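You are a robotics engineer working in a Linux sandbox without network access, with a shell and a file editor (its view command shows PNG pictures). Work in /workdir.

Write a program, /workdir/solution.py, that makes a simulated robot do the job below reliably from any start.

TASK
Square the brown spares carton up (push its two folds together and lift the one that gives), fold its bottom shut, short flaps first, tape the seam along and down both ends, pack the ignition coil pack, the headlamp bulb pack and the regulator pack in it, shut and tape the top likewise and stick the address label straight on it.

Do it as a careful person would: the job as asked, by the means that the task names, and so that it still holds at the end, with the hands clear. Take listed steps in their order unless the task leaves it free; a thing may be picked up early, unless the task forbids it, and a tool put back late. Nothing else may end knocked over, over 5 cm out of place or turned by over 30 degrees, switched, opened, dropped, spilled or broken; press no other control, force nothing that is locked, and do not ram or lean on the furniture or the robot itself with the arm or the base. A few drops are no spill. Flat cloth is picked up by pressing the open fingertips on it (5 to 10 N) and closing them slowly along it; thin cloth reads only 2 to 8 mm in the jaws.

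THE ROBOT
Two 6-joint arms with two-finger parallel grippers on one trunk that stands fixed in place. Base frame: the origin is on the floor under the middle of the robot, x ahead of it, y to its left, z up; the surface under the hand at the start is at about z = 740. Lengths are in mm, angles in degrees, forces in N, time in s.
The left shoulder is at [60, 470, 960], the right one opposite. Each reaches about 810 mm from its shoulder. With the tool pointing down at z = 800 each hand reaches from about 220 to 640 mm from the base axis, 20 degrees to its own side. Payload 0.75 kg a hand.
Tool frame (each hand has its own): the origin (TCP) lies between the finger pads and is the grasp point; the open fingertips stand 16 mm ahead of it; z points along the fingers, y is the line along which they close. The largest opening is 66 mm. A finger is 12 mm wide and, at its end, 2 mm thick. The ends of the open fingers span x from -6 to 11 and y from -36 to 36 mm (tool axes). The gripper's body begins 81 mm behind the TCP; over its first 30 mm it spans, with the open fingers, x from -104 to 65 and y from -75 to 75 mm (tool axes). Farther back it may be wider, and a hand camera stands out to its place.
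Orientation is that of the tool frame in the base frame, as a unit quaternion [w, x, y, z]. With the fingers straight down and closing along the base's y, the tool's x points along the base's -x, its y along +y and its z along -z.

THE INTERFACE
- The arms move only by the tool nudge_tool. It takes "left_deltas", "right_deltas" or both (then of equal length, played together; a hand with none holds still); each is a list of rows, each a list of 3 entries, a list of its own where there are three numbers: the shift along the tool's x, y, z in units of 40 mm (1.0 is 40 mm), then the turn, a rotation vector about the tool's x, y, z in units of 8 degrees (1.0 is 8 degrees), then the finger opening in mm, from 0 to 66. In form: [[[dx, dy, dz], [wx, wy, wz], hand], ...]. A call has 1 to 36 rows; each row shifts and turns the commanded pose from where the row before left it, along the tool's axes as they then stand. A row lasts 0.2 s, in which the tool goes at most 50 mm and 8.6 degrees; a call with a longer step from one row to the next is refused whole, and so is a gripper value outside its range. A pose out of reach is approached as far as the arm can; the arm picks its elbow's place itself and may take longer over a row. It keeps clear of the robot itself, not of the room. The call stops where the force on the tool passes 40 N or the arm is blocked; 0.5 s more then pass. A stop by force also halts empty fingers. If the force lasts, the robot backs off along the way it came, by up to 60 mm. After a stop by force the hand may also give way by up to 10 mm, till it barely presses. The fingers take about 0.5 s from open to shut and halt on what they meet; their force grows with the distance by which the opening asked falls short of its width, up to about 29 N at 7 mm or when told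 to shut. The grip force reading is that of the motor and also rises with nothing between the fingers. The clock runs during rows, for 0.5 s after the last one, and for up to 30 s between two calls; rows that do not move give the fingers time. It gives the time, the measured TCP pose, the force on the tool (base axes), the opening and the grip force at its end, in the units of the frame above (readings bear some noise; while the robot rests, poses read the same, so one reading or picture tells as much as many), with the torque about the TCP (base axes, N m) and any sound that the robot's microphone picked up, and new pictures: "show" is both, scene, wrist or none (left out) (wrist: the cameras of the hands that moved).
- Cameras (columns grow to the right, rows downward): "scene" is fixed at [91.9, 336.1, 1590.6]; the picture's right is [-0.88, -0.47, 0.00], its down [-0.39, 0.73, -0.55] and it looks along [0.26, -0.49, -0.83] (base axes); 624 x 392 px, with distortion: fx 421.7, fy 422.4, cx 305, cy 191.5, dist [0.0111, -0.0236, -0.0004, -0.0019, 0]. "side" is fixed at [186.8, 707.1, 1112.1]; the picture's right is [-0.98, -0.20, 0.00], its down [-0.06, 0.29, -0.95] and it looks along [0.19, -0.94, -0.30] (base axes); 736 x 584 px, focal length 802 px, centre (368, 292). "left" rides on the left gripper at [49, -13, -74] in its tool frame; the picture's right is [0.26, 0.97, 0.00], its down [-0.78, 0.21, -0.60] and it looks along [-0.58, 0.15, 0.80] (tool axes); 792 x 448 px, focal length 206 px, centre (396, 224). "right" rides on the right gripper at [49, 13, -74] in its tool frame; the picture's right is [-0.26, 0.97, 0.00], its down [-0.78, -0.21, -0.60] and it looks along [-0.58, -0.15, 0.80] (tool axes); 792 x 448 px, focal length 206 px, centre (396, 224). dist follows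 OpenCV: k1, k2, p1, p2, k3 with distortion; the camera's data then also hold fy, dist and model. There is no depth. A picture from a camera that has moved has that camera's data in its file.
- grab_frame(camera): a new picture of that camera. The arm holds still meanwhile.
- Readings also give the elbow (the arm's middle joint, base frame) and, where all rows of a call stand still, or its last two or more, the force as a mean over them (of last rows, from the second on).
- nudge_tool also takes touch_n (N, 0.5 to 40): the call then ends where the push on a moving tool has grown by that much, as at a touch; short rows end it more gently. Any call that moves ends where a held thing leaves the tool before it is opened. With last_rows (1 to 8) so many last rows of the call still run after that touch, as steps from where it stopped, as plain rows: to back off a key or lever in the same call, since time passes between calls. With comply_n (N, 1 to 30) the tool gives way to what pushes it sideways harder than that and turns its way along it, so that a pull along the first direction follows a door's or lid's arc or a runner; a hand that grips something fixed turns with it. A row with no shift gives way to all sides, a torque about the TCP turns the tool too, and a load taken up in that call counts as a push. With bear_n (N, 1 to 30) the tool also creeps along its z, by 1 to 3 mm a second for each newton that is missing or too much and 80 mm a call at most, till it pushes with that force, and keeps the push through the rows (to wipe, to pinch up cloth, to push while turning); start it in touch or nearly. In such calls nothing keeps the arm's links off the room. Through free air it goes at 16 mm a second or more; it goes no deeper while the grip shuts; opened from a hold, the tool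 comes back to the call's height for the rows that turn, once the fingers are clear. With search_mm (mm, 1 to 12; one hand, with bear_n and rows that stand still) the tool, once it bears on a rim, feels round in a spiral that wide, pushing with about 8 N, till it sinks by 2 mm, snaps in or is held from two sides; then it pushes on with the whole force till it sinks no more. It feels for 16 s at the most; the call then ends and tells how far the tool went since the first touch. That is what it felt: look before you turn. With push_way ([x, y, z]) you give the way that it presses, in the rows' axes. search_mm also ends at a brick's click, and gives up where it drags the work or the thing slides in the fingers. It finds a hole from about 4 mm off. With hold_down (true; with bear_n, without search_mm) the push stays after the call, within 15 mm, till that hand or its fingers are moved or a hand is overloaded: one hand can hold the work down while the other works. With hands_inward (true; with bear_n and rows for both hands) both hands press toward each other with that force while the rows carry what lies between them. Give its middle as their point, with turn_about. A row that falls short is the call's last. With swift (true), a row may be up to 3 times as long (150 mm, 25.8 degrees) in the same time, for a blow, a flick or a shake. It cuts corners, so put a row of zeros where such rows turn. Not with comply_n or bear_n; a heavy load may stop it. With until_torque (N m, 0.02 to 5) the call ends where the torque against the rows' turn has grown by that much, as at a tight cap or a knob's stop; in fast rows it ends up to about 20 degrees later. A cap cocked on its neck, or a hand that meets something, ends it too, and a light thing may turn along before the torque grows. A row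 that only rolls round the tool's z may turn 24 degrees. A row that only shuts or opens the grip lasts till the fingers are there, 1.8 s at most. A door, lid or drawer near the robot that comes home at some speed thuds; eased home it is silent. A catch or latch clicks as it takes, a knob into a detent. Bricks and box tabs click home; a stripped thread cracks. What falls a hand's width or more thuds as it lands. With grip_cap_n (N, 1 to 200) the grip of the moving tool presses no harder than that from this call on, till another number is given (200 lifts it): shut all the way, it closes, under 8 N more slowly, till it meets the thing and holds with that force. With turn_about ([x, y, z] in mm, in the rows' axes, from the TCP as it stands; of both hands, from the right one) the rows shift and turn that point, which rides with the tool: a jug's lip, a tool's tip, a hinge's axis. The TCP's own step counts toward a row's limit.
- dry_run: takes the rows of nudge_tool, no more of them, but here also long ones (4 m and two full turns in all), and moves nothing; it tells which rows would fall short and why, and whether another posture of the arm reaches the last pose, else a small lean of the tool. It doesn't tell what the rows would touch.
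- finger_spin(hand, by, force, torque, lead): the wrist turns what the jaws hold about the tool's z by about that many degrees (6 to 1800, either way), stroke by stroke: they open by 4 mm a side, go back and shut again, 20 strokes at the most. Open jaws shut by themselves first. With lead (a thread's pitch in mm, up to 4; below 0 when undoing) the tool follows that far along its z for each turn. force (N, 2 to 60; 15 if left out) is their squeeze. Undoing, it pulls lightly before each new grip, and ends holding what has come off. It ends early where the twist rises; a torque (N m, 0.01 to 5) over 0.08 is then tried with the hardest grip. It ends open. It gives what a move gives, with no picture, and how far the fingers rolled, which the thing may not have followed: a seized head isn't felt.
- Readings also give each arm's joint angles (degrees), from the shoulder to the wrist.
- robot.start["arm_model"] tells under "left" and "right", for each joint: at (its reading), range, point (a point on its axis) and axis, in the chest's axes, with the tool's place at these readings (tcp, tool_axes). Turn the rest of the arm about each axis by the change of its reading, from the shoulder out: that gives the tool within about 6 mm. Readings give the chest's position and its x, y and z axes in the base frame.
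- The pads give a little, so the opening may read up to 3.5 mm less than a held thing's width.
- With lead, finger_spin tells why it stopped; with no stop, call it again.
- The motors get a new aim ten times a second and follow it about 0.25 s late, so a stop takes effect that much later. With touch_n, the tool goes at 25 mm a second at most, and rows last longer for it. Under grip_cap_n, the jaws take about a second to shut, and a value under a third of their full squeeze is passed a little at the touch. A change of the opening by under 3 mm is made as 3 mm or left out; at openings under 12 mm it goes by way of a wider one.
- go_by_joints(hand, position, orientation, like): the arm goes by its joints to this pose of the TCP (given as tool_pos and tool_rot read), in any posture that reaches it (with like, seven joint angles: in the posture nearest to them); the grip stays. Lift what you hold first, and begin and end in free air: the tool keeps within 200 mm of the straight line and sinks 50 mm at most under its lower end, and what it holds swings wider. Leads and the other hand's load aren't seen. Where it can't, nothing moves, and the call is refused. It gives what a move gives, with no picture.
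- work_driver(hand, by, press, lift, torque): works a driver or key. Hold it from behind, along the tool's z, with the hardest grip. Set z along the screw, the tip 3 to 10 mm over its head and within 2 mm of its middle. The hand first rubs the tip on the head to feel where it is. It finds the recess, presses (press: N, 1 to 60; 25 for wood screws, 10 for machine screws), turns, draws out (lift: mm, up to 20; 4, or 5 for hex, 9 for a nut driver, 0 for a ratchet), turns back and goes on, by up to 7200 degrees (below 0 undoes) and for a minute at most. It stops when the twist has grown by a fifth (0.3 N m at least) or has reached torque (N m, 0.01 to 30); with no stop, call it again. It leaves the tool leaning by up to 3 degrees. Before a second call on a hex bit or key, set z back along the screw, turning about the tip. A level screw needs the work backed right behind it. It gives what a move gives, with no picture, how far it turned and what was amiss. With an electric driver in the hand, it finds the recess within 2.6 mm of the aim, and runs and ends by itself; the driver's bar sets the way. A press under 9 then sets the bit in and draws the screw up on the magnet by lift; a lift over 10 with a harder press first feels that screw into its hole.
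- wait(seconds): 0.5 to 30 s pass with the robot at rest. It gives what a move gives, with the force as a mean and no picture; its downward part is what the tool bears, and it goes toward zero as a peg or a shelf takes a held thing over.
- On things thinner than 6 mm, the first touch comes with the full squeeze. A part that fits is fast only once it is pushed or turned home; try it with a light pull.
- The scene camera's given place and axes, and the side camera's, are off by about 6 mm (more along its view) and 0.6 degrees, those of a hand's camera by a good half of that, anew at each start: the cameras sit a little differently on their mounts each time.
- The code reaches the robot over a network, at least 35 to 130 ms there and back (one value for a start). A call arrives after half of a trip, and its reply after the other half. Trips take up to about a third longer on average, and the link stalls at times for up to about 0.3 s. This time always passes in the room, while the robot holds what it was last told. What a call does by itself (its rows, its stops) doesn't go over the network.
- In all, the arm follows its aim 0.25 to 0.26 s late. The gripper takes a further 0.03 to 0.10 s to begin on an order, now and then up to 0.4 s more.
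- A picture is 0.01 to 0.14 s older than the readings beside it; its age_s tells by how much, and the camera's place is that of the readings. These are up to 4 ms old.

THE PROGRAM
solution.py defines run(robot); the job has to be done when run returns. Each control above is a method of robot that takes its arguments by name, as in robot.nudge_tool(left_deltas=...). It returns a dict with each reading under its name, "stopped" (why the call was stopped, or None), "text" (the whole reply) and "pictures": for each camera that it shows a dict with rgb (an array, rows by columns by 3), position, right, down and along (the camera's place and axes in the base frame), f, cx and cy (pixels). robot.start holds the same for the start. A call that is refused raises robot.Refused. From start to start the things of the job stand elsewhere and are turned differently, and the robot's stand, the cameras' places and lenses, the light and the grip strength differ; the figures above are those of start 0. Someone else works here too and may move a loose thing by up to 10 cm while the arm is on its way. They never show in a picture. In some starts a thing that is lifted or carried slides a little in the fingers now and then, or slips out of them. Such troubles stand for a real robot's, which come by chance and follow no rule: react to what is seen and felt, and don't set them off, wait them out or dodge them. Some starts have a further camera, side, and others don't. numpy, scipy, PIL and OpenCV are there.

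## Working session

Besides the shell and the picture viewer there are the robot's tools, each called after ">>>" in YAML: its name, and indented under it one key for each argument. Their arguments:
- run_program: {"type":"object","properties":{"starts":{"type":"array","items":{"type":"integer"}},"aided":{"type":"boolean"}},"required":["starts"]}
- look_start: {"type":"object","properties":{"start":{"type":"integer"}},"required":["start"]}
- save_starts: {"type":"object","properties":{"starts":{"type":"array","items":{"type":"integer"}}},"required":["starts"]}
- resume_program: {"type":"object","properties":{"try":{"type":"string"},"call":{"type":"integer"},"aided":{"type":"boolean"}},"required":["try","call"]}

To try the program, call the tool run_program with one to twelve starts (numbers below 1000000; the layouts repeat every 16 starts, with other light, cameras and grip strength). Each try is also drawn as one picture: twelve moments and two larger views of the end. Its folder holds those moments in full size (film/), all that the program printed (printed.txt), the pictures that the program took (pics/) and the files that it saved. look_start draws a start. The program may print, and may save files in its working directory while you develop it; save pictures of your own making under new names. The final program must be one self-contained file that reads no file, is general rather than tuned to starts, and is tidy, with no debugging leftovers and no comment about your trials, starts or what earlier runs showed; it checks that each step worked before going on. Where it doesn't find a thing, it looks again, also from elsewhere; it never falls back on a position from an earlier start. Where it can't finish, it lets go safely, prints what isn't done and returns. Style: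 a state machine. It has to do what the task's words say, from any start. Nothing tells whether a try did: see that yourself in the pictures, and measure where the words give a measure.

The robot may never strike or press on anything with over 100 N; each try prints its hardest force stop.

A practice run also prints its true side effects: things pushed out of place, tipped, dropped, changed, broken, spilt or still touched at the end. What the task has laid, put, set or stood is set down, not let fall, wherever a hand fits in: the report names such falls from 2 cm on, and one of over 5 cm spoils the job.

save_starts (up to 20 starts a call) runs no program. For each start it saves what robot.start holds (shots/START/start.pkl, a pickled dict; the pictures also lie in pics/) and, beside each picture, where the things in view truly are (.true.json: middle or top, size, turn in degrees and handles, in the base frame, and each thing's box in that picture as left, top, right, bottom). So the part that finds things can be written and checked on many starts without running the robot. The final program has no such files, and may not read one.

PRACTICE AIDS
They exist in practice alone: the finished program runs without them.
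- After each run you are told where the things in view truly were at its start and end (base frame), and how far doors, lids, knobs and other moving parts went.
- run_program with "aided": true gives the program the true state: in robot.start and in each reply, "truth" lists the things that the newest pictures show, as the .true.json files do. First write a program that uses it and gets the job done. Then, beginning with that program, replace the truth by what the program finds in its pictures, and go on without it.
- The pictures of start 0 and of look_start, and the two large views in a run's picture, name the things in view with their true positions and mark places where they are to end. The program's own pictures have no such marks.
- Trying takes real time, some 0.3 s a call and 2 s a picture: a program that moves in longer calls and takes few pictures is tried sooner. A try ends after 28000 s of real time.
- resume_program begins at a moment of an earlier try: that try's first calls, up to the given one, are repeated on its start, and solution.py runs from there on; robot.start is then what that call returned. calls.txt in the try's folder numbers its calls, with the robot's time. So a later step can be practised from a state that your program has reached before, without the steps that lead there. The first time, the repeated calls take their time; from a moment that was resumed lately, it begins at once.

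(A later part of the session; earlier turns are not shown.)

```bash
cd /workdir && cat src/see.py
```

```text
TABLE=740.
CARD,BLUE,YELLOW,GREEN,WHITE,GREY,RED,TAPE=range(8)
CORNERS=np.array([[a,b,c] for a in(-1,1) for b in(-1,1) for c in(-1,1)],float)
RIMS=[(i,j) for i in range(8) for j in range(i) if np.abs(CORNERS[i]-CORNERS[j]).sum()==2]
def turn(axis,deg): return rv(unit(axis)*deg)
class Shape:
    """A set of boxes: middles, axes, half sizes and materials."""
    def __init__(s,boxes):
        s.boxes=list(boxes); s.C,s.R,s.H,s.kind=(np.array([b[i] for b in s.boxes]) for i in range(4))
    def __add__(s,o): return Shape(s.boxes+o.boxes)
    def placed(s,p,R): return Shape((p+R@c,R@r,h,k) for c,r,h,k in s.boxes)
    def points(s,box,local): return s.C[box]+np.einsum('nij,nj->ni',s.R[box],local*s.H[box])
    def corners(s): return s.points(np.repeat(np.arange(len(s.C)),8),np.tile(CORNERS,(len(s.C),1)))
    def edges(s):
        """Points along all the boxes' edges."""
        local=np.array([CORNERS[i]*(1-k)+CORNERS[j]*k for i,j in RIMS for k in np.linspace(0,1,7)])
        return s.points(np.repeat(np.arange(len(s.C)),len(local)),np.tile(local,(len(s.C),1)))
    def distance(s,points): return (np.abs(np.einsum('nbi,bij->nbj',points[:,None]-s.C,s.R))-s.H).max(2).min()
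    def cast(s,eye,rays):
        """Distance, box and face normal of what each ray meets first (box -1: nothing)."""
        o=np.einsum('bi,bij->bj',eye-s.C,s.R); d=np.einsum('ni,bij->nbj',rays,s.R); d=np.where(np.abs(d)<1e-9,1e-9,d)
        a=(-o-np.sign(d)*s.H)/d; near=a.max(2); far=((-o+np.sign(d)*s.H)/d).min(2)
        near=np.where((near<far)&(near>0),near,np.inf); box=near.argmin(1); n=np.arange(len(rays)); face=a[n,box].argmax(1)
        return near[n,box],np.where(np.isfinite(near[n,box]),box,-1),-s.R[box,:,face]*np.sign(d[n,box,face])[:,None]
def carton(wall=90,top=(0,0,0,0),bottom=(0,0,0,0)):
    """In its own axes (length, width, toward the top); flaps in the order front, back, left, right."""
    c,s=np.cos(np.radians(wall)),np.sin(np.radians(wall)); d,n=V(c,s,0),V(s,-c,0); out=[]
    for i,(mid,along,inward) in enumerate(((-75*d,X,Y),(75*d,X,-Y),(-110*X,d,n),(110*X,d,-n))):
        half,high,flap,slot=(110,50.5,75,SLOT[0]) if i<2 else (75,47,70,SLOT[1]); mid=mid-1.75*inward
        out.append((mid,np.column_stack([along,inward,Z]),V(half,1.75,high),CARD))
        for up,a in((Z,np.radians(top[i])),(-Z,np.radians(bottom[i]))):
            way=up*np.cos(a)+inward*np.sin(a)
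            out.append((mid+up*high+way*flap/2,np.column_stack([along,np.cross(way,along),way]),V(half-slot,1.75,flap/2),CARD))
    return Shape(out)
SLOT=[0,2]
PACKS={BLUE:V(125,45,42),YELLOW:V(85,45,45),GREEN:V(80,50,36)}
def block(size,kind): return Shape([(Z*size[2]/2,np.eye(3),V(*size)/2,kind)])
def disc(at,radius,half,kind,n=8):
    return Shape((V(*at),rz(np.pi*i/n),V(radius,radius*np.tan(np.pi/2/n),half),kind) for i in range(n))
ROLLER=V(102.5,-58,0); HANDLE=V(-125,-26.4,0)
GUN=(disc((0,0,0),52.6,24,TAPE)+disc((0,0,2),35.8,23,RED)+disc(ROLLER,12.8,24,TAPE,4)
     +Shape([(HANDLE,np.eye(3),V(64,10,14.3),RED),(V(69.2,-20.3,0),rz(np.radians(-63.5)),V(49,.4,24),TAPE)]))
LABEL=block((114,76,.4),WHITE); FEEDER=block((118,120,75),GREY).placed(X*26,np.eye(3)); STAND=block((400,1200,833),GREY)
def lookup(image,uv):
    uv=np.asarray(uv,np.float32)-.5; flat=uv.reshape(-1,2); pad=-len(flat)%500
    flat=np.vstack([flat,np.zeros((pad,2),np.float32)]).reshape(-1,500,2)
    out=cv2.remap(image,flat,None,cv2.INTER_LINEAR,borderMode=cv2.BORDER_CONSTANT,borderValue=np.nan)
    return out.ravel()[:out.size-pad].reshape(uv.shape[:-1])
def ramp(x,a,b): return np.clip((x-a)/(b-a),0,1)
COLOURS={CARD:(('warm',.03,.12),('warm',.45,.3)),BLUE:(('warm',-.8,-1.3),),YELLOW:(('warm',.3,.9),('green',.1,.3)),GREEN:(('green',.15,.35),('warm',-.2,-.5)),
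         RED:(('green',-.1,-.5),('warm',.1,.4)),TAPE:(('warm',.2,.7),('green',.45,.3)),WHITE:(('warm',-.08,-.22),('light',-.35,.05))}
class View:
    """One picture, with the camera's place and a map for each material."""
    def __init__(s,pic,p,R,levels=None):
        s.p,s.R=p,R; s.f=V(pic['f'],pic.get('fy',pic['f'])); s.c=V(pic['cx'],pic['cy']); s.dist=np.array(pic.get('dist',np.zeros(5)),float)
        s.rgb=pic['rgb']; soft=cv2.GaussianBlur(s.rgb.astype(np.float32),(0,0),.8); r,g,b=np.log(soft+8).transpose(2,0,1)
        s.size=V(*r.shape[::-1]); s.light=(r+g+b)/3; warm,green=r-b,g-(r+b)/2; s.levels=s.table_levels(warm,green) if levels is None else levels
        s.warm,s.green=np.float32(warm-s.levels[0]),np.float32(green-s.levels[1]); s.maps={}
        s.dark=cv2.dilate(np.float32((s.light<4.3)&(s.warm<-.2)&(s.warm>-.75)&(s.green<.15)),np.ones((3,3)))
    def table_levels(s,warm,green):
        """Warmth, greenness and brightness of the bare table."""
        uv=s.project(np.stack(np.meshgrid(np.arange(270,640,6.),np.arange(-640,380,6.),[TABLE]),-1).reshape(-1,3))
        light,warm,green=(lookup(m,uv) for m in(s.light,cv2.GaussianBlur(warm,(0,0),2),green))
        lit=light>np.nanpercentile(light,80)-.6; mid=np.percentile(warm[lit],60); lit&=(warm>mid-.2)&(warm<mid+.1)
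        return V(np.percentile(warm[lit],35),np.median(green[lit]),np.median(light[lit]))
    def colour(s,kind):
        """How well each pixel has the material's own colour."""
        channels={'warm':s.warm,'green':s.green,'light':s.light-np.float32(s.levels[2])}
        return np.prod([ramp(channels[name],a,b) for name,a,b in COLOURS[kind]],0)
    def material(s,kind,blur=0):
        """How well each pixel fits the material, its print and shading included."""
        if (kind,blur) not in s.maps:
            if blur: m=cv2.GaussianBlur(s.material(kind),(0,0),blur)
            elif kind==CARD: m=ramp(s.warm,-.03,.2)*1.3*(1-.7*ramp(s.warm,.5,.75))
            else: m=s.colour(kind)
            if kind in PACKS and not blur: m=np.maximum(m,np.maximum(ramp(s.warm,-.08,-.3),ramp(s.warm,.3,.6))*np.clip(cv2.GaussianBlur(m,(0,0),5)*6,0,.9))
            s.maps[kind,blur]=m
        return s.maps[kind,blur]
    def shows(s,kind,points):
        """How well the picture has the material's colour at each of these places."""
        return np.nan_to_num(lookup(s.colour(kind),s.project(points)))
    def project(s,P,p=None,R=None):
        Q=(P-(s.p if p is None else p))@(s.R if R is None else R); z=np.maximum(Q[...,2],5); x,y=Q[...,0]/z,Q[...,1]/z
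        if s.dist.any():
            k1,k2,p1,p2,k3=s.dist; r=np.minimum(x*x+y*y,1.2); k=1+r*(k1+r*(k2+r*k3))
            x,y=x*k+2*p1*x*y+p2*(r+2*x*x),y*k+p1*(r+2*y*y)+2*p2*x*y
        return np.stack([x,y],-1)*s.f+s.c
    def rays(s,uv):
        K=np.array([[s.f[0],0,s.c[0]],[0,s.f[1],s.c[1]],[0,0,1]]); xy=cv2.undistortPoints(np.asarray(uv,float).reshape(-1,1,2),K,s.dist)[:,0]
        d=np.c_[xy,np.ones(len(xy))]@s.R.T; return d/np.linalg.norm(d,axis=1)[:,None]
    def onto(s,uv,z):
        d=s.rays(uv); return s.p+d*((z-s.p[2])/d[:,2])[:,None]
    def outline(s,shape,spacing=5):
        """Points on the edges that the picture should show; normals point out of the material."""
        box,local,step=[],[],[]
        for b in range(len(shape.C)):
            P=shape.points(np.full(8,b),CORNERS); uv=s.project(P); depth=np.maximum((P-s.p)@s.R[:,2],45)
            for i,j in RIMS:
                n=min(int(np.linalg.norm(uv[i]-uv[j])/spacing),40); t=(np.arange(n)[:,None]+.5)/max(n,1); t=t*depth[i]/(t*depth[i]+(1-t)*depth[j])
                box+=[b]*n; local+=list(CORNERS[i]*(1-t)+CORNERS[j]*t); step+=[(CORNERS[j]-CORNERS[i])*.002]*n
        box,local,step=np.array(box,int),np.reshape(local,(-1,3)),np.reshape(step,(-1,3)); P=shape.points(box,local); uv=s.project(P)
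        keep=((uv>4)&(uv<s.size-4)).all(1)&((P-s.p)@s.R[:,2]>30)
        if not keep.any(): return None
        box,local,step,P,uv=box[keep],local[keep],step[keep],P[keep],uv[keep]
        t=s.project(shape.points(box,local+step))-uv; n=t[:,::-1]*[1,-1]/np.linalg.norm(t,axis=1)[:,None]
        far=np.linalg.norm(P-s.p,axis=1); seen=shape.cast(s.p,(P-s.p)/far[:,None])[0]>far-1
        hit={k:shape.cast(s.p,s.rays(uv+n*k)) for k in(-2.5,-.15,.15,2.5)}
        mine={k:(h[1]>=0)&(shape.kind[h[1]]==shape.kind[box]) for k,h in hit.items()}
        rim=(mine[-.15]!=mine[.15])&(mine[-2.5]==mine[-.15])&(mine[2.5]==mine[.15])
        a,b=hit[-2.5],hit[2.5]; crease=mine[-2.5]&mine[2.5]&mine[.15]&mine[-.15]&(((a[2]*b[2]).sum(1)<.75)|(np.abs(np.nan_to_num(a[0],posinf=0)-np.nan_to_num(b[0],posinf=0))>40))
        n[mine[.15]&rim]*=-1; keep=seen&(rim|crease)
        return dict(box=box[keep],local=local[keep],uv=uv[keep],n=n[keep],rim=rim[keep],kind=shape.kind[box[keep]])
    def find(s,o,reach):
        """Where each of those points lies in the picture, and how clear its edge is."""
        k=np.arange(-reach-1,reach+1.1,.5); t=o['n'][:,::-1]*[1,-1]
        uv=o['uv'][:,None,None]+o['n'][:,None,None]*k[:,None,None]+t[:,None,None]*np.arange(-2,3)[:,None]
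        slope=lambda m,i:(lambda v:v[:,:-4]-v[:,4:])(lookup(m,uv[i]).mean(2)); r=np.zeros((len(t),len(k)-4))
        for kind in set(o['kind']):
            i=(o['kind']==kind)&o['rim']
            if i.any(): r[i]=np.maximum(slope(s.material(kind),i),0)+np.clip(-slope(s.light,i),0,1)*.8
        i=~o['rim']
        if i.any(): r[i]=np.minimum(np.abs(slope(s.light,i))*2.5,2)*.6
        k=k[2:-2]; r=np.nan_to_num(r); j=np.clip((r*np.exp(-.5*(k/reach)**2)).argmax(1),1,len(k)-2); n=np.arange(len(t))
        j=np.clip(j+np.stack([r[n,j-1],r[n,j],r[n,j+1]]).argmax(0)-1,1,len(k)-2)
        a,b,c=r[n,j-1],r[n,j],r[n,j+1]; at=k[j]+np.clip(.25*(a-c)/np.minimum(a-2*b+c,-1e-6),-.5,.5)
        uv=o['uv']+o['n']*at[:,None]; clear=np.clip((b-.15)/.3,0,1)*((b>=a)&(b>=c))
        inside,outside=(np.nan_to_num(lookup(s.dark,uv+o['n']*k),nan=1)>.3 for k in(-3,3))
        o['open']=~inside&~(outside&((np.abs(at)>1.6)|(clear<.5))); return uv,clear*~inside*np.where(outside,.5,1)
def solve(misfit,x,spread,mean=None,soft=.7):
    """Robust Gauss-Newton; misfit gives weights and pixel distances, spread is the prior's width."""
    x=np.array(x,float); mean=x.copy() if mean is None else mean; w,r0=misfit(x); P=np.diag(1/np.square(spread))
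    J=np.column_stack([(misfit(x+d)[1]-r0)/d.sum() for d in np.diag(spread)*1e-3]); d=np.zeros(len(x))
    for k in(4,2,1.4,1,1,1):
        u=w/(1+((r0+J@d)/(soft*k))**2); H=J.T@(J*u[:,None])+P; d=-np.linalg.solve(H,J.T@(u*r0)+P@(x-mean))
    return x+d,H,r0+J@d
def measure(view,shape,reach):
    o=view.outline(shape)
    if o is not None and len(o['uv']): o['at'],o['clear']=view.find(o,reach); return o
def offsets(view,o,shape,*camera): return ((view.project(shape.points(o['box'],o['local']),*camera)-o['at'])*o['n']).sum(1)
def fit(views,make,x,spread,reaches=(6,4,3)):
    """Settle a model's parameters on the edges, each camera giving a little; gives them, their uncertainty and the share of edges that agree."""
    n=len(x); x=mean=np.r_[x,np.zeros(6*len(views))]; spread=np.r_[spread,np.tile(WOBBLE,len(views))]; views=[copy.copy(v) for v in views]; mounts=[(v.p,v.R) for v in views]
    def camera(i,x): return mounts[i][0]+x[n+6*i:][:3],mounts[i][1]@rv(x[n+6*i+3:][:3])
    for reach in reaches:
        shape=make(x[:n])
        for i,v in enumerate(views): v.p,v.R=camera(i,x)
        found={i:o for i,v in enumerate(views) if (o:=measure(v,shape,reach))}
        if not found: return x[:n],spread[:n],0.
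        w=np.concatenate([o['clear'] for o in found.values()])
        def misfit(y):
            m=shape if (y[:n]==x[:n]).all() else make(y[:n]); return w*.5,np.concatenate([offsets(views[i],o,m,*camera(i,y)) for i,o in found.items()])
        x,H,r=solve(misfit,x,spread,mean,max(.7,reach/4))
    return x[:n],np.sqrt(np.diag(np.linalg.inv(H)))[:n],(w*(np.abs(r)<1.6)).sum()/max(sum(o['open'].sum() for o in found.values()),len(w)*.4)
WOBBLE=V(1,1,1,.2,.2,.2)
def contrast(view,shape,o,uv,margin):
    """How much more of the material lies just inside the outline than just outside, for each set of pixels."""
    total=0
    for kind in set(o['kind'][o['rim']]):
        i=o['rim']&(o['kind']==kind); m=view.material(kind,margin/2); n=o['n'][i]*margin
        total=total+np.nan_to_num(lookup(m,uv[:,i]-n)-lookup(m,uv[:,i]+n)).sum(1)
    return total+np.zeros(len(uv))
def search(views,make,x,span,step,swing,turn_step):
    """Try places and turns around x (whose first entries are x, y and yaw) and give the best."""
    g=np.arange(-(span//step),span//step+1)*step; shifts=np.stack(np.meshgrid(g,g,[0.]),-1).reshape(-1,3); best=(-1e9,x)
    for yaw in np.arange(-(swing//turn_step),swing//turn_step+1)*turn_step:
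        y=np.array(x,float); y[2]+=yaw; shape=make(y); score=np.zeros(len(shifts))
        for view in views:
            o=view.outline(shape,7)
            if o is None or not o['rim'].any(): continue
            P=shape.points(o['box'],o['local']); margin=np.clip(step*view.f[0]/norm(P.mean(0)-view.p),2.5,8)
            score+=contrast(view,shape,o,view.project(P+shifts[:,None]),round(margin))/len(P)**.5
        y[:2]+=shifts[score.argmax(),:2]
        if score.max()>best[0]: best=(score.max(),y)
    return best[1]
def upright(shape,z): return lambda x:shape.placed(V(x[0],x[1],z),rz(np.radians(x[2])))
FLAT=carton(2).placed(V(0,0,6.1),np.column_stack([X,Z,-Y]))
THINGS={'flat':upright(FLAT,TABLE),'gun':upright(GUN,TABLE+29),'label':upright(LABEL,TABLE+75),**{k:upright(block(v,k),TABLE+9) for k,v in PACKS.items()}}
BOARD=upright(block((170,200,9),CARD),TABLE)
def lying(x):
    """The carton on its front wall: that wall's middle, yaw and the angle of the end walls."""
    u=heading(x[2]); a=np.radians(x[3])
    return carton(x[3]).placed(V(x[0],x[1],TABLE+3.5)+75*(u*np.cos(a)+Z*np.sin(a)),np.column_stack([u,Z,np.cross(u,Z)]))
def patch(view,kind,size,z,area):
    """Middles of the places on the level z where a patch of that size best shows the material."""
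    xs,ys=np.arange(area[0],area[1],3.),np.arange(area[2],area[3],3.); P=np.stack(np.meshgrid(xs,ys,[z]),-1)[:,:,0]
    m=view.shows(kind,P); m=cv2.GaussianBlur(m,(0,0),size/9)-cv2.GaussianBlur(m,(0,0),size/3)
    return P[np.unravel_index(m.argmax(),m.shape)]
PACK_AREA=(250,600,-300,400)
def spot(view,name,swing=60):
    """Find a thing that lies on the table: x, y, yaw and the share of its edges that agree."""
    make=THINGS[name]
    if name=='flat':
        x=search([view],make,V(*patch(view,CARD,250,TABLE+8,(300,600,-450,50))[:2],-90),120,12,45,5); x=search([view],make,x,16,4,5,2.5)
    elif name=='gun':
        x=search([view],make,V(*patch(view,RED,70,TABLE+54,(230,720,-760,420))[:2],0),150,10,swing,6); x=search([view],make,x,12,4,6,3)
    elif name=='label':
        x=search([view],make,V(*patch(view,WHITE,90,TABLE+75,(420,680,20,320))[:2],0),36,4,swing,5)
    else:
        x=search([view],make,V(*patch(view,name,60,TABLE+40,PACK_AREA)[:2],0),32,4,90,7.5)
    x,_,share=fit([view],make,x,(8,8,6),(5,3,3)); return x,share
def nearest_turn(M): u,_,w=np.linalg.svd(M); return u@w
TIP_CORNERS=np.array([[8,-33.7,16],[8,33.7,16]])
class Rig:
    """What is known of the cameras' mounts and the joints' zeros: the scene camera, then for each arm six joints and its camera."""
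    SPREAD=np.r_[[7]*3,[.6]*3,np.tile([1,1,1,3,1.5,2,3.5,2.5,4.5,.35,.35,.35],2)]
    def __init__(s): s.fix=np.zeros(30); s.levels={}
    def zeros(s,hand,fix=None): return (s.fix if fix is None else fix)[6 if hand=='left' else 18:][:12]
    def mount(s,hand,fix=None):
        a=s.zeros(hand,fix); return CAMP[hand]+a[6:9],nearest_turn(CAMA[hand])@rv(a[9:])
    def camera(s,name,base,fix=None):
        if name=='scene': a=s.fix if fix is None else fix; return base[0]+a[:3],base[1]@rv(a[3:6])
        p,R=fk(name,base+s.zeros(name,fix)[:6]); c,C=s.mount(name,fix); return p+R@c,R@C
    def view(s,name,pic,joints=None):
        base=joints if name!='scene' else (V(*pic['position']),nearest_turn(np.column_stack([pic['right'],pic['down'],pic['along']])))
        v=View(pic,*s.camera(name,base),s.levels.get(name)); v.name,v.base=name,base; return v
    def fingertips(s,hand,views):
        """The two fingertips' corners in a hand's pictures: the fingers alone are dark in all of them."""
        bright=np.max([v.rgb.mean(2).astype(np.float32) for v in views],0); out=[]
        for side,guess in zip((-1,1),views[0].project(TIP_CORNERS,*s.mount(hand))):
            x,y=(guess-32).astype(int); w=cv2.resize(bright[y:y+64,x:x+64],None,fx=4,fy=4,interpolation=cv2.INTER_CUBIC)
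            part=cv2.connectedComponents((w<np.mean(np.percentile(w,(8,80)))).astype(np.uint8))[1]; root=part[150:,0 if side<0 else -1]
            if not root.any(): return None
            xy=np.argwhere(part==np.bincount(root[root>0]).argmax())[:,::-1]; k=xy@V(-side*.7,-1)
            out.append((xy[k>k.max()-1.5].mean(0)+.5)/4+[x,y])
        return np.array(out)
    def aim(s,view,shape):
        """Turn one hand picture's camera onto the things; true if enough of their edges agree."""
        o=view.outline(shape,8)
        if o is None or o['rim'].sum()<15: return False
        g=np.arange(-9,9.1,1.2); turns=np.stack(np.meshgrid(g,g,g),-1).reshape(-1,3); p,R=view.p,view.R
        Q=(shape.points(o['box'],o['local'])-p)@R
        scores=[contrast(view,shape,o,view.project(Q@rv(some),O,np.eye(3)),5) for some in np.split(turns,8)]; view.maps.clear(); x=np.r_[O,turns[np.argmax(scores)]]
        for reach in(11,8,5,3):
            view.p,view.R=p+x[:3],R@rv(x[3:]); o=measure(view,shape,reach)
            if o is None: return False
            x,_,r=solve(lambda x:(o['clear'],offsets(view,o,shape,p+x[:3],R@rv(x[3:]))),x,V(10,10,10,4,4,4),np.zeros(6),max(.7,reach/4))
        view.p,view.R=p+x[:3],R@rv(x[3:]); return (o['clear']*(np.abs(r)<1.6)).sum()>max(25,.4*o['open'].sum())
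    def calibrate(s,views,places):
        """Fit cameras, joint zeros and the things' places to all pictures at once."""
        names=list(places); tips={}
        def shape(x): return sum((THINGS[n](x[30+3*i:]) for i,n in enumerate(names[1:],1)),THINGS[names[0]](x[30:]))
        x=np.r_[s.fix,np.ravel([places[n] for n in names])]; mean=np.r_[np.zeros(30),x[30:]]; spread=np.r_[s.SPREAD,np.tile([25,25,5],len(names))]
        for hand in SIDE:
            own=[v for v in views if v.name==hand]
            if own and (t:=s.fingertips(hand,own)) is not None: tips[hand]=(own[0],t)
        used=[v for v in views if v.name=='scene' or s.aim(v,shape(x))]
        for turn,reach in enumerate((3,6,4,3,3)):
            found=[(v,o) for v in used if (o:=measure(v,shape(x),reach))]
            w=np.concatenate([o['clear']*(.5 if v.name=='scene' else .2) for v,o in found]+[np.ones(4)]*len(tips))
            def misfit(x):
                m=shape(x)
                return w,np.concatenate([offsets(v,o,m,*s.camera(v.name,v.base,x)) for v,o in found]+[(v.project(TIP_CORNERS,*s.mount(h,x))-t).ravel() for h,(v,t) in tips.items()])
            for soft in((8,2) if turn==0 else(max(.8,reach/4),)): x,H,r=solve(misfit,x,spread,mean,soft)
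            s.fix=x[:30]; used=views
            for v in views: v.p,v.R=s.camera(v.name,v.base)
        shares=[]
        for v,o in found: shares.append((v.name,(o['clear']*(np.abs(r[:len(o['uv'])])<1.6)).sum()/max(o['open'].sum(),30))); r=r[len(o['uv']):]
        return {n:x[30+3*i:33+3*i] for i,n in enumerate(names)},shares
```

```bash
cd /workdir && cat src/arms.py src/j1.py
```

```text
class Trouble(Exception):
    """A step did not go as planned."""
class OutOfReach(Trouble):
    """A hand cannot get to a pose."""
class Dropped(Trouble):
    """A held thing left the fingers."""
STIFF=V(105,265,220,45,45,12)
PLAY=V(.33,.55,.5,.3,.2,.35); SAG=V(0,.15,.15,0,0,0)
BODY=[(x,y,z) for y in range(-75,76,25) for x,z in((-19,-81),(19,-81),(-30,-108),(30,-108))]+[(x,y,z) for y in(-24,0,24) for x,z in(
      (56,-68),(63,-80),(-104,-105),(-85,-98),(-66,-108),(-106,-128),(34,-160),(-34,-160),(35,-230),(-35,-230))]
FINGER=np.array([(2+side*wide,thick,z) for side in(-1,0,1) for wide,thick,z in((8,2,16),(14,12,-5),(21,21,-25),(27,25,-40),(26,25,-53),(25,25,-67))])
def hull(p,R,gap=66):
    """Points on the outside of a hand."""
    finger=FINGER+Y*gap/2; return p+np.vstack([BODY,finger,finger*[1,-1,1]])@R.T
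def clearance(shape,poses):
    """Least distance between the hand, at any of the waypoints, and the shape."""
    return shape.distance(np.vstack([hull(*w[:3]) for w in poses]))
def lowest(p,R): return hull(p,R)[:,2].min()
def tilted(d,tilt,roll=180):
    """Tool axes that point down, tilted toward d; at roll 180 the camera is underneath."""
    t=np.radians(tilt); return frame(unit(d)*np.sin(t)-Z*np.cos(t),unit(d)*np.cos(t)+Z*np.sin(t))@rz(np.radians(roll))
def tip(p,R): return p-R[:,2]*16,R
def blend(A,B,k): return A@rv(logR(A.T@B)*k)
def slack(hand,poses,flip=False):
    """Least room to a joint limit along a list of poses, in degrees; below zero if out of reach."""
    q=ik(hand,*poses[0][:2],flip); least=margin(q)
    for w in poses[1:]:
        if q is None: break
        n=ikn(hand,*w[:2],q); least=min(least,margin(n) if n is None or np.abs(n-q).max()<70 else -50); q=n
    return least
def spare_reach(hand,p,R): return L1+L2-norm(p-R[:,2]*L3-shoulder(hand))
class Arms:
    """Moves both arms along waypoints (place, axes, opening, push), making up for joint zeros, friction and softness."""
    def __init__(s,robot,rig):
        s.robot,s.rig,s.now=robot,rig,robot.start
        s.gap={h:66 for h in SIDE}; s.load={h:(0,O) for h in SIDE}; s.below={h:O[None] for h in SIDE}; s.cmd,s.goal,s.way,s.push,s.trust={},{},{},{},{}
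        s.reset()
    def reset(s,hands=SIDE):
        for h in hands: s.cmd[h],s.goal[h],s.way[h],s.push[h],s.trust[h]=s.reading(h),s.pose(h),np.zeros(6),np.zeros(6),1.
    def reading(s,h): return V(*s.now[h+'_tool_pos']),q2R(s.now[h+'_tool_rot'])
    def raw(s,h):
        q=np.delete(s.now[h+'_joint angles'],2); n=ikn(h,*s.reading(h),q); return q if n is None else n
    def joints(s,h): return s.raw(h)+s.rig.zeros(h)[:6]
    def pose(s,h): return fk(h,s.joints(h))
    def error(s,h): return s.pose(h)[0]-s.goal[h][0]
    def opening(s,h): return s.now[h+'_finger_gap']
    def laden(s,h): return s.load[h][0]>0
    def carry(s,h,weight=0,outline=O[None]):
        """Note what the hand holds: its weight and points on its outside, in the tool frame."""
        s.load[h]=weight,outline.mean(0); s.below[h]=outline
    def bend(s,h,q,push):
        weight,at=s.load[h]; total=push+np.r_[Z*weight,np.cross(fk(h,q)[1]@at/1000,Z*weight)]
        return np.degrees(jac(h,q).T@total/STIFF) if total.any() else 0
    def felt(s,h):
        """The force that the hand exerts, from how far its joints trail their command."""
        q=s.raw(h); aim=ikn(h,*s.cmd[h],q)
        if aim is None: return O
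        return np.linalg.lstsq(jac(h,q)[:3].T/STIFF[:,None],np.radians(aim+SAG-PLAY*s.way[h]-q-s.bend(h,q,np.zeros(6))),rcond=None)[0]
    def commands(s,h,path):
        q=s.joints(h); way=s.way[h]; out=[]
        for w in path:
            n=ikn(h,w[0],w[1],q)
            if margin(n)<0: raise OutOfReach(f'the {h} hand cannot reach {np.round(w[0])}')
            way=np.clip(way+(n-q)/.15,-1,1); q=n; push=np.r_[w[3],O][:6] if len(w)>3 else s.push[h]
            out.append(fk(h,q-s.rig.zeros(h)[:6]+PLAY*way-SAG+s.bend(h,q,push))+(w[2] if len(w)>2 else None,way,push))
        return out
    def send(s,**rows):
        s.now=s.robot.nudge_tool(**rows); why=s.now['stopped'] or ''; slipped='left the tool' in why
        lost=[h for h in SIDE if s.laden(h) and (s.opening(h)<10 or slipped and f'({h} hand)' in why)]
        for h in lost: s.carry(h)
        if why: s.reset([h for h in SIDE if not slipped or h+'_deltas' in rows])
        if slipped or lost: raise Dropped('what was held has left the fingers')
        if why: raise Trouble(why)
    def play(s,paths,free=SIDE):
        """Run dense paths together; hands named in free touch nothing, so what error they end with is corrected."""
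        n=max(map(len,paths.values())); paths={h:v+[v[-1]]*(n-len(v)) for h,v in paths.items()}
        aims={h:s.commands(h,v) for h,v in paths.items()}
        for i in range(0,n,36):
            rows={}
            for h,v in aims.items():
                p,R=s.cmd[h]; rows[h+'_deltas']=[]
                for w in v[i:i+36]:
                    if w[2] is not None: s.gap[h]=w[2]
                    d=capped(R.T@(w[0]-p),49); r=capped(logR(R.T@w[1]),8.5)
                    rows[h+'_deltas'].append([(d/40).tolist(),(r/8).tolist(),float(s.gap[h])]); p,R=p+R@d,R@rv(r)
                s.cmd[h],s.way[h],s.push[h],s.goal[h]=(p,R),w[3],w[4],paths[h][min(i+35,n-1)][:2]
            s.send(**rows)
        for h in paths:
            if h in free:
                p,R=s.pose(h); g=s.trust[h]; s.trust[h]=max(.35,g*.6)
                s.cmd[h]=(s.cmd[h][0]+g*capped(p-s.goal[h][0],12),rv(g*capped(logR(R@s.goal[h][1].T),3))@s.cmd[h][1])
    def line(s,h,points,step=30,turn=6,start=None):
        """Dense straight path through waypoints; an entry left out or None stays as it is."""
        p0,R0=start or s.goal[h]; f0=s.push[h]; out=[]
        for w in points:
            p1,R1,gap,f1=(tuple(w)+(None,)*3)[:4]
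            p1=p0 if p1 is None else p1; R1=R0 if R1 is None else R1; f1=f0 if f1 is None else np.r_[f1,np.zeros(6-len(f1))]
            r=logR(R0.T@R1); n=max(1,int(np.ceil(max(norm(p1-p0)/step,norm(r)/turn,norm(f1-f0)/1.5))))
            out+=[(p0+(p1-p0)*i/n,R0@rv(r*i/n),gap,f0+(f1-f0)*i/n) for i in range(1,n+1)]; p0,R0,f0=p1,R1,f1
        return out
    def arc(s,h,p,R,flip=False,start=None):
        """Path on which every joint turns evenly."""
        q0=ikn(h,*(start or s.goal[h]),s.joints(h)); q1=ik(h,p,R,flip)
        if q0 is None or margin(q1)<0: raise OutOfReach(f'the {h} hand cannot reach {np.round(p)}')
        n=max(2,int(np.abs(q1-q0).max()/10))
        while True:
            w=[fk(h,q0+(q1-q0)*i/n) for i in range(n+1)]
            if all(norm(a[0]-b[0])<38 and norm(logR(a[1].T@b[1]))<7 for a,b in zip(w,w[1:])): return w[1:]
            n+=1+n//8
    def over(s,h,p,R,floor,gap=None,flip=False):
        """Path to a pose that keeps the whole hand above the height floor on the way."""
        def up(p,R):
            rise=floor-min(lowest(p,R),(p+s.below[h]@R.T)[:,2].min()); p=p+Z*max(0,rise)
            return p+unit((shoulder(h)+R[:,2]*L3-p)*[1,1,0])*max(0,8-spare_reach(h,p,R))*1.2*(rise>0),R
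        first=up(*s.goal[h])
        return s.line(h,[first+(None,O)]+[up(*w)+(gap,) for w in s.arc(h,*up(p,R),flip,first)]+[(p,R,gap)],40,7.5)
    def path(s,h,points,step=30,turn=6,free=SIDE): s.play({h:s.line(h,points,step,turn)},free)
    def approach(s,step=15,**ways):
        """Stop at each waypoint of a straight way and correct the error, so as to arrive exactly."""
        for points in zip(*ways.values()):
            for h in ways: s.trust[h]=max(s.trust[h],.85)
            s.play({h:s.line(h,[w],step) for h,w in zip(ways,points)})
    def both(s,left,right,step=30,turn=6,free=SIDE): s.play({'left':s.line('left',left,step,turn),'right':s.line('right',right,step,turn)},free)
    def shift(s,h,d,step=30,free=SIDE): s.path(h,[(s.goal[h][0]+d,)],step,free=free)
    def grip(s,h,gap,cap=None,rows=1):
        s.gap[h]=gap; s.send(**{h+'_deltas':[[[0,0,0],[0,0,0],float(gap)]]*rows},**({'grip_cap_n':cap} if cap else {}))

SURVEY={'left':((300,70,910,0,45,200),(430,140,920,-70,20,220),(390,0,920,-30,30,150),(440,20,910,-110,50,150),(380,260,980,-90,50,120)),
        'right':((310,-300,960,-20,35,150),(300,-310,950,50,50,210),(430,-480,910,100,30,210),(440,-440,930,110,0,130),(400,-520,940,80,50,110))}
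PARKS=[V(a,-42,128,0,75,0) for a in(0,-35,35,-70,70)]+[V(a,10,90,0,5,0) for a in(-35,70)]
def hidden_share(hand,q,eye,points):
    """The share of the points that the arm hides from the eye."""
    p,R,elbow,wrist=fk(hand,q,True); k=np.linspace(0,1,7)[:,None]; rays=points-eye; rays/=norm(rays,axis=1)[:,None]
    balls=np.vstack([a+(b-a)*k for a,b in((shoulder(hand),elbow),(elbow,wrist),(wrist,p))])
    return (norm(np.cross(rays[:,None],balls-eye),axis=2)<np.r_[[45]*15,60,95,100,85,55,40]).any(1).mean()
def vantage(hand,target,far=270,tilt=40,swing=0):
    """A pose from which the hand's camera sees the target just ahead of the fingers."""
    R=tilted(rz(np.radians(swing))@((target-shoulder(hand))*[1,1,0]),tilt)
    for more in range(0,200,20):
        p=target-R@(CAMP[hand]+(far+more)*V(-.17,0,.98))
        if margin(ik(hand,p,R))>12: break
    return p,R
class Looking:
    """Finding things with the cameras."""
    def view(s,name):
        pic=s.robot.grab_frame(camera=name)['pictures'][name]
        return s.rig.view(name,pic,None if name=='scene' else s.arms.raw(name))
    def park(s,floor):
        """Take both arms out of the scene camera's way."""
        eye=V(*s.robot.start['pictures']['scene']['position']) if s.eye is None else s.eye; s.eye=eye
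        area=np.stack(np.meshgrid(np.arange(280,620,40.),np.arange(-620,320,40.),[760]),-1).reshape(-1,3)
        s.arms.play({h:s.arms.over(h,*fk(h,min(PARKS,key=lambda q:round(hidden_share(h,q,eye,area)*25))),floor,66) for h in SIDE})
    def locate(s,what,make,guesses,spread,cameras,target,floor,least=.4,wide=(110,7,36,6)):
        """Fit a model near one of the guesses; failing that search widely, then look again from elsewhere."""
        A=s.arms; home={h:A.goal[h] for h in SIDE if h in cameras and not A.laden(h)}
        for swing in(None,0,25) if home else(None,):
            if swing is not None: A.play({h:A.over(h,*vantage(h,target,swing=swing*SIDE[h]),floor) for h in home})
            views=[s.view(c) for c in cameras]; best=lambda starts:max((fit(views,make,y,spread,(8,6,4,3)) for x in starts for y in(x,search(views,make,x,15,3,6,3))),key=lambda f:f[2])
            found=best(guesses)
            if found[2]<least+.12:
                other=best([search(views,make,x,*wide) for x in guesses])
                if other[2]>found[2]+.05: found=other
            print('   found',s.robot.n,np.round(found[0],1).tolist(),np.round(found[1][:2],1),round(found[2],2))
            if found[2]>=least and found[1][:2].max()<3:
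                if swing is not None and norm(found[0][:2]-guesses[0][:2])<25: A.play({h:A.over(h,*home[h],floor) for h in home})
                return found[0]
        raise Trouble(f'the {what} is not to be seen')
    def look_round(s,target,floor):
        """The scene with both arms parked, and a place in it as the nearer hand sees it from three sides."""
        A=s.arms; s.park(floor); views=[s.view('scene')]; place=target(views[0]); h='left' if place[1]>0 else 'right'
        for swing in(-35,0,35):
            with suppress(OutOfReach): A.play({h:A.over(h,*vantage(h,place,swing=swing),floor)}); views.append(s.view(h))
        return views,place
    def survey(s):
        """Look over the table from several places; find the things and calibrate cameras and joints on them."""
        s.rig.fix=np.zeros(30); s.rig.levels={}; s.arms.reset(); s.park(900); scene=s.view('scene'); views=[scene]
        for poses in zip(*SURVEY.values()):
            s.arms.play({h:s.arms.over(h,V(*w[:3]),tilted(heading(w[3]),*w[4:]),860) for h,w in zip(SURVEY,poses)})
            views+=[s.view(h) for h in SIDE]
        s.rig.levels={c:np.median([v.levels for v in views if v.name==c],0) for c in('scene',*SIDE)}
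        seen={n:spot(scene,n) for n in THINGS}; places={n:x for n,(x,share) in seen.items() if share>.45}
        if len(places)<3: raise Trouble('too few things are in sight')
        for _ in range(2):
            s.places,shares=s.rig.calibrate(views,places); places=dict(s.places)
            if len(places)==len(THINGS): break
            for n in set(THINGS)-set(places):
                x,_,share=max((fit(views,THINGS[n],spot(v,n)[0],(8,8,6)) for v in views[::1+(n=='flat')]),key=lambda f:f[2]*(f[1][:2].max()<2))
                if share<.35: raise Trouble(f'the {n} is not to be seen')
                places[n]=x
        s.unpacked=[Pack(k,size,None).resting(s.places[k],TABLE+9) for k,size in PACKS.items()]
        s.arms.reset(); packs=sum((pack.shape() for pack in s.unpacked[1:]),s.unpacked[0].shape())
        x=search([scene],BOARD,V(*packs.C.mean(0)[:2],s.places[BLUE][2]),16,4,10,5); s.places['board']=fit([scene],lambda x:BOARD(x)+packs,x,(8,8,6))[0]
        if min(np.median([a for n,a in shares if n==c]) for c in('scene',*SIDE))<.35: raise Trouble('the pictures do not agree')
        return 'draw_near'
```

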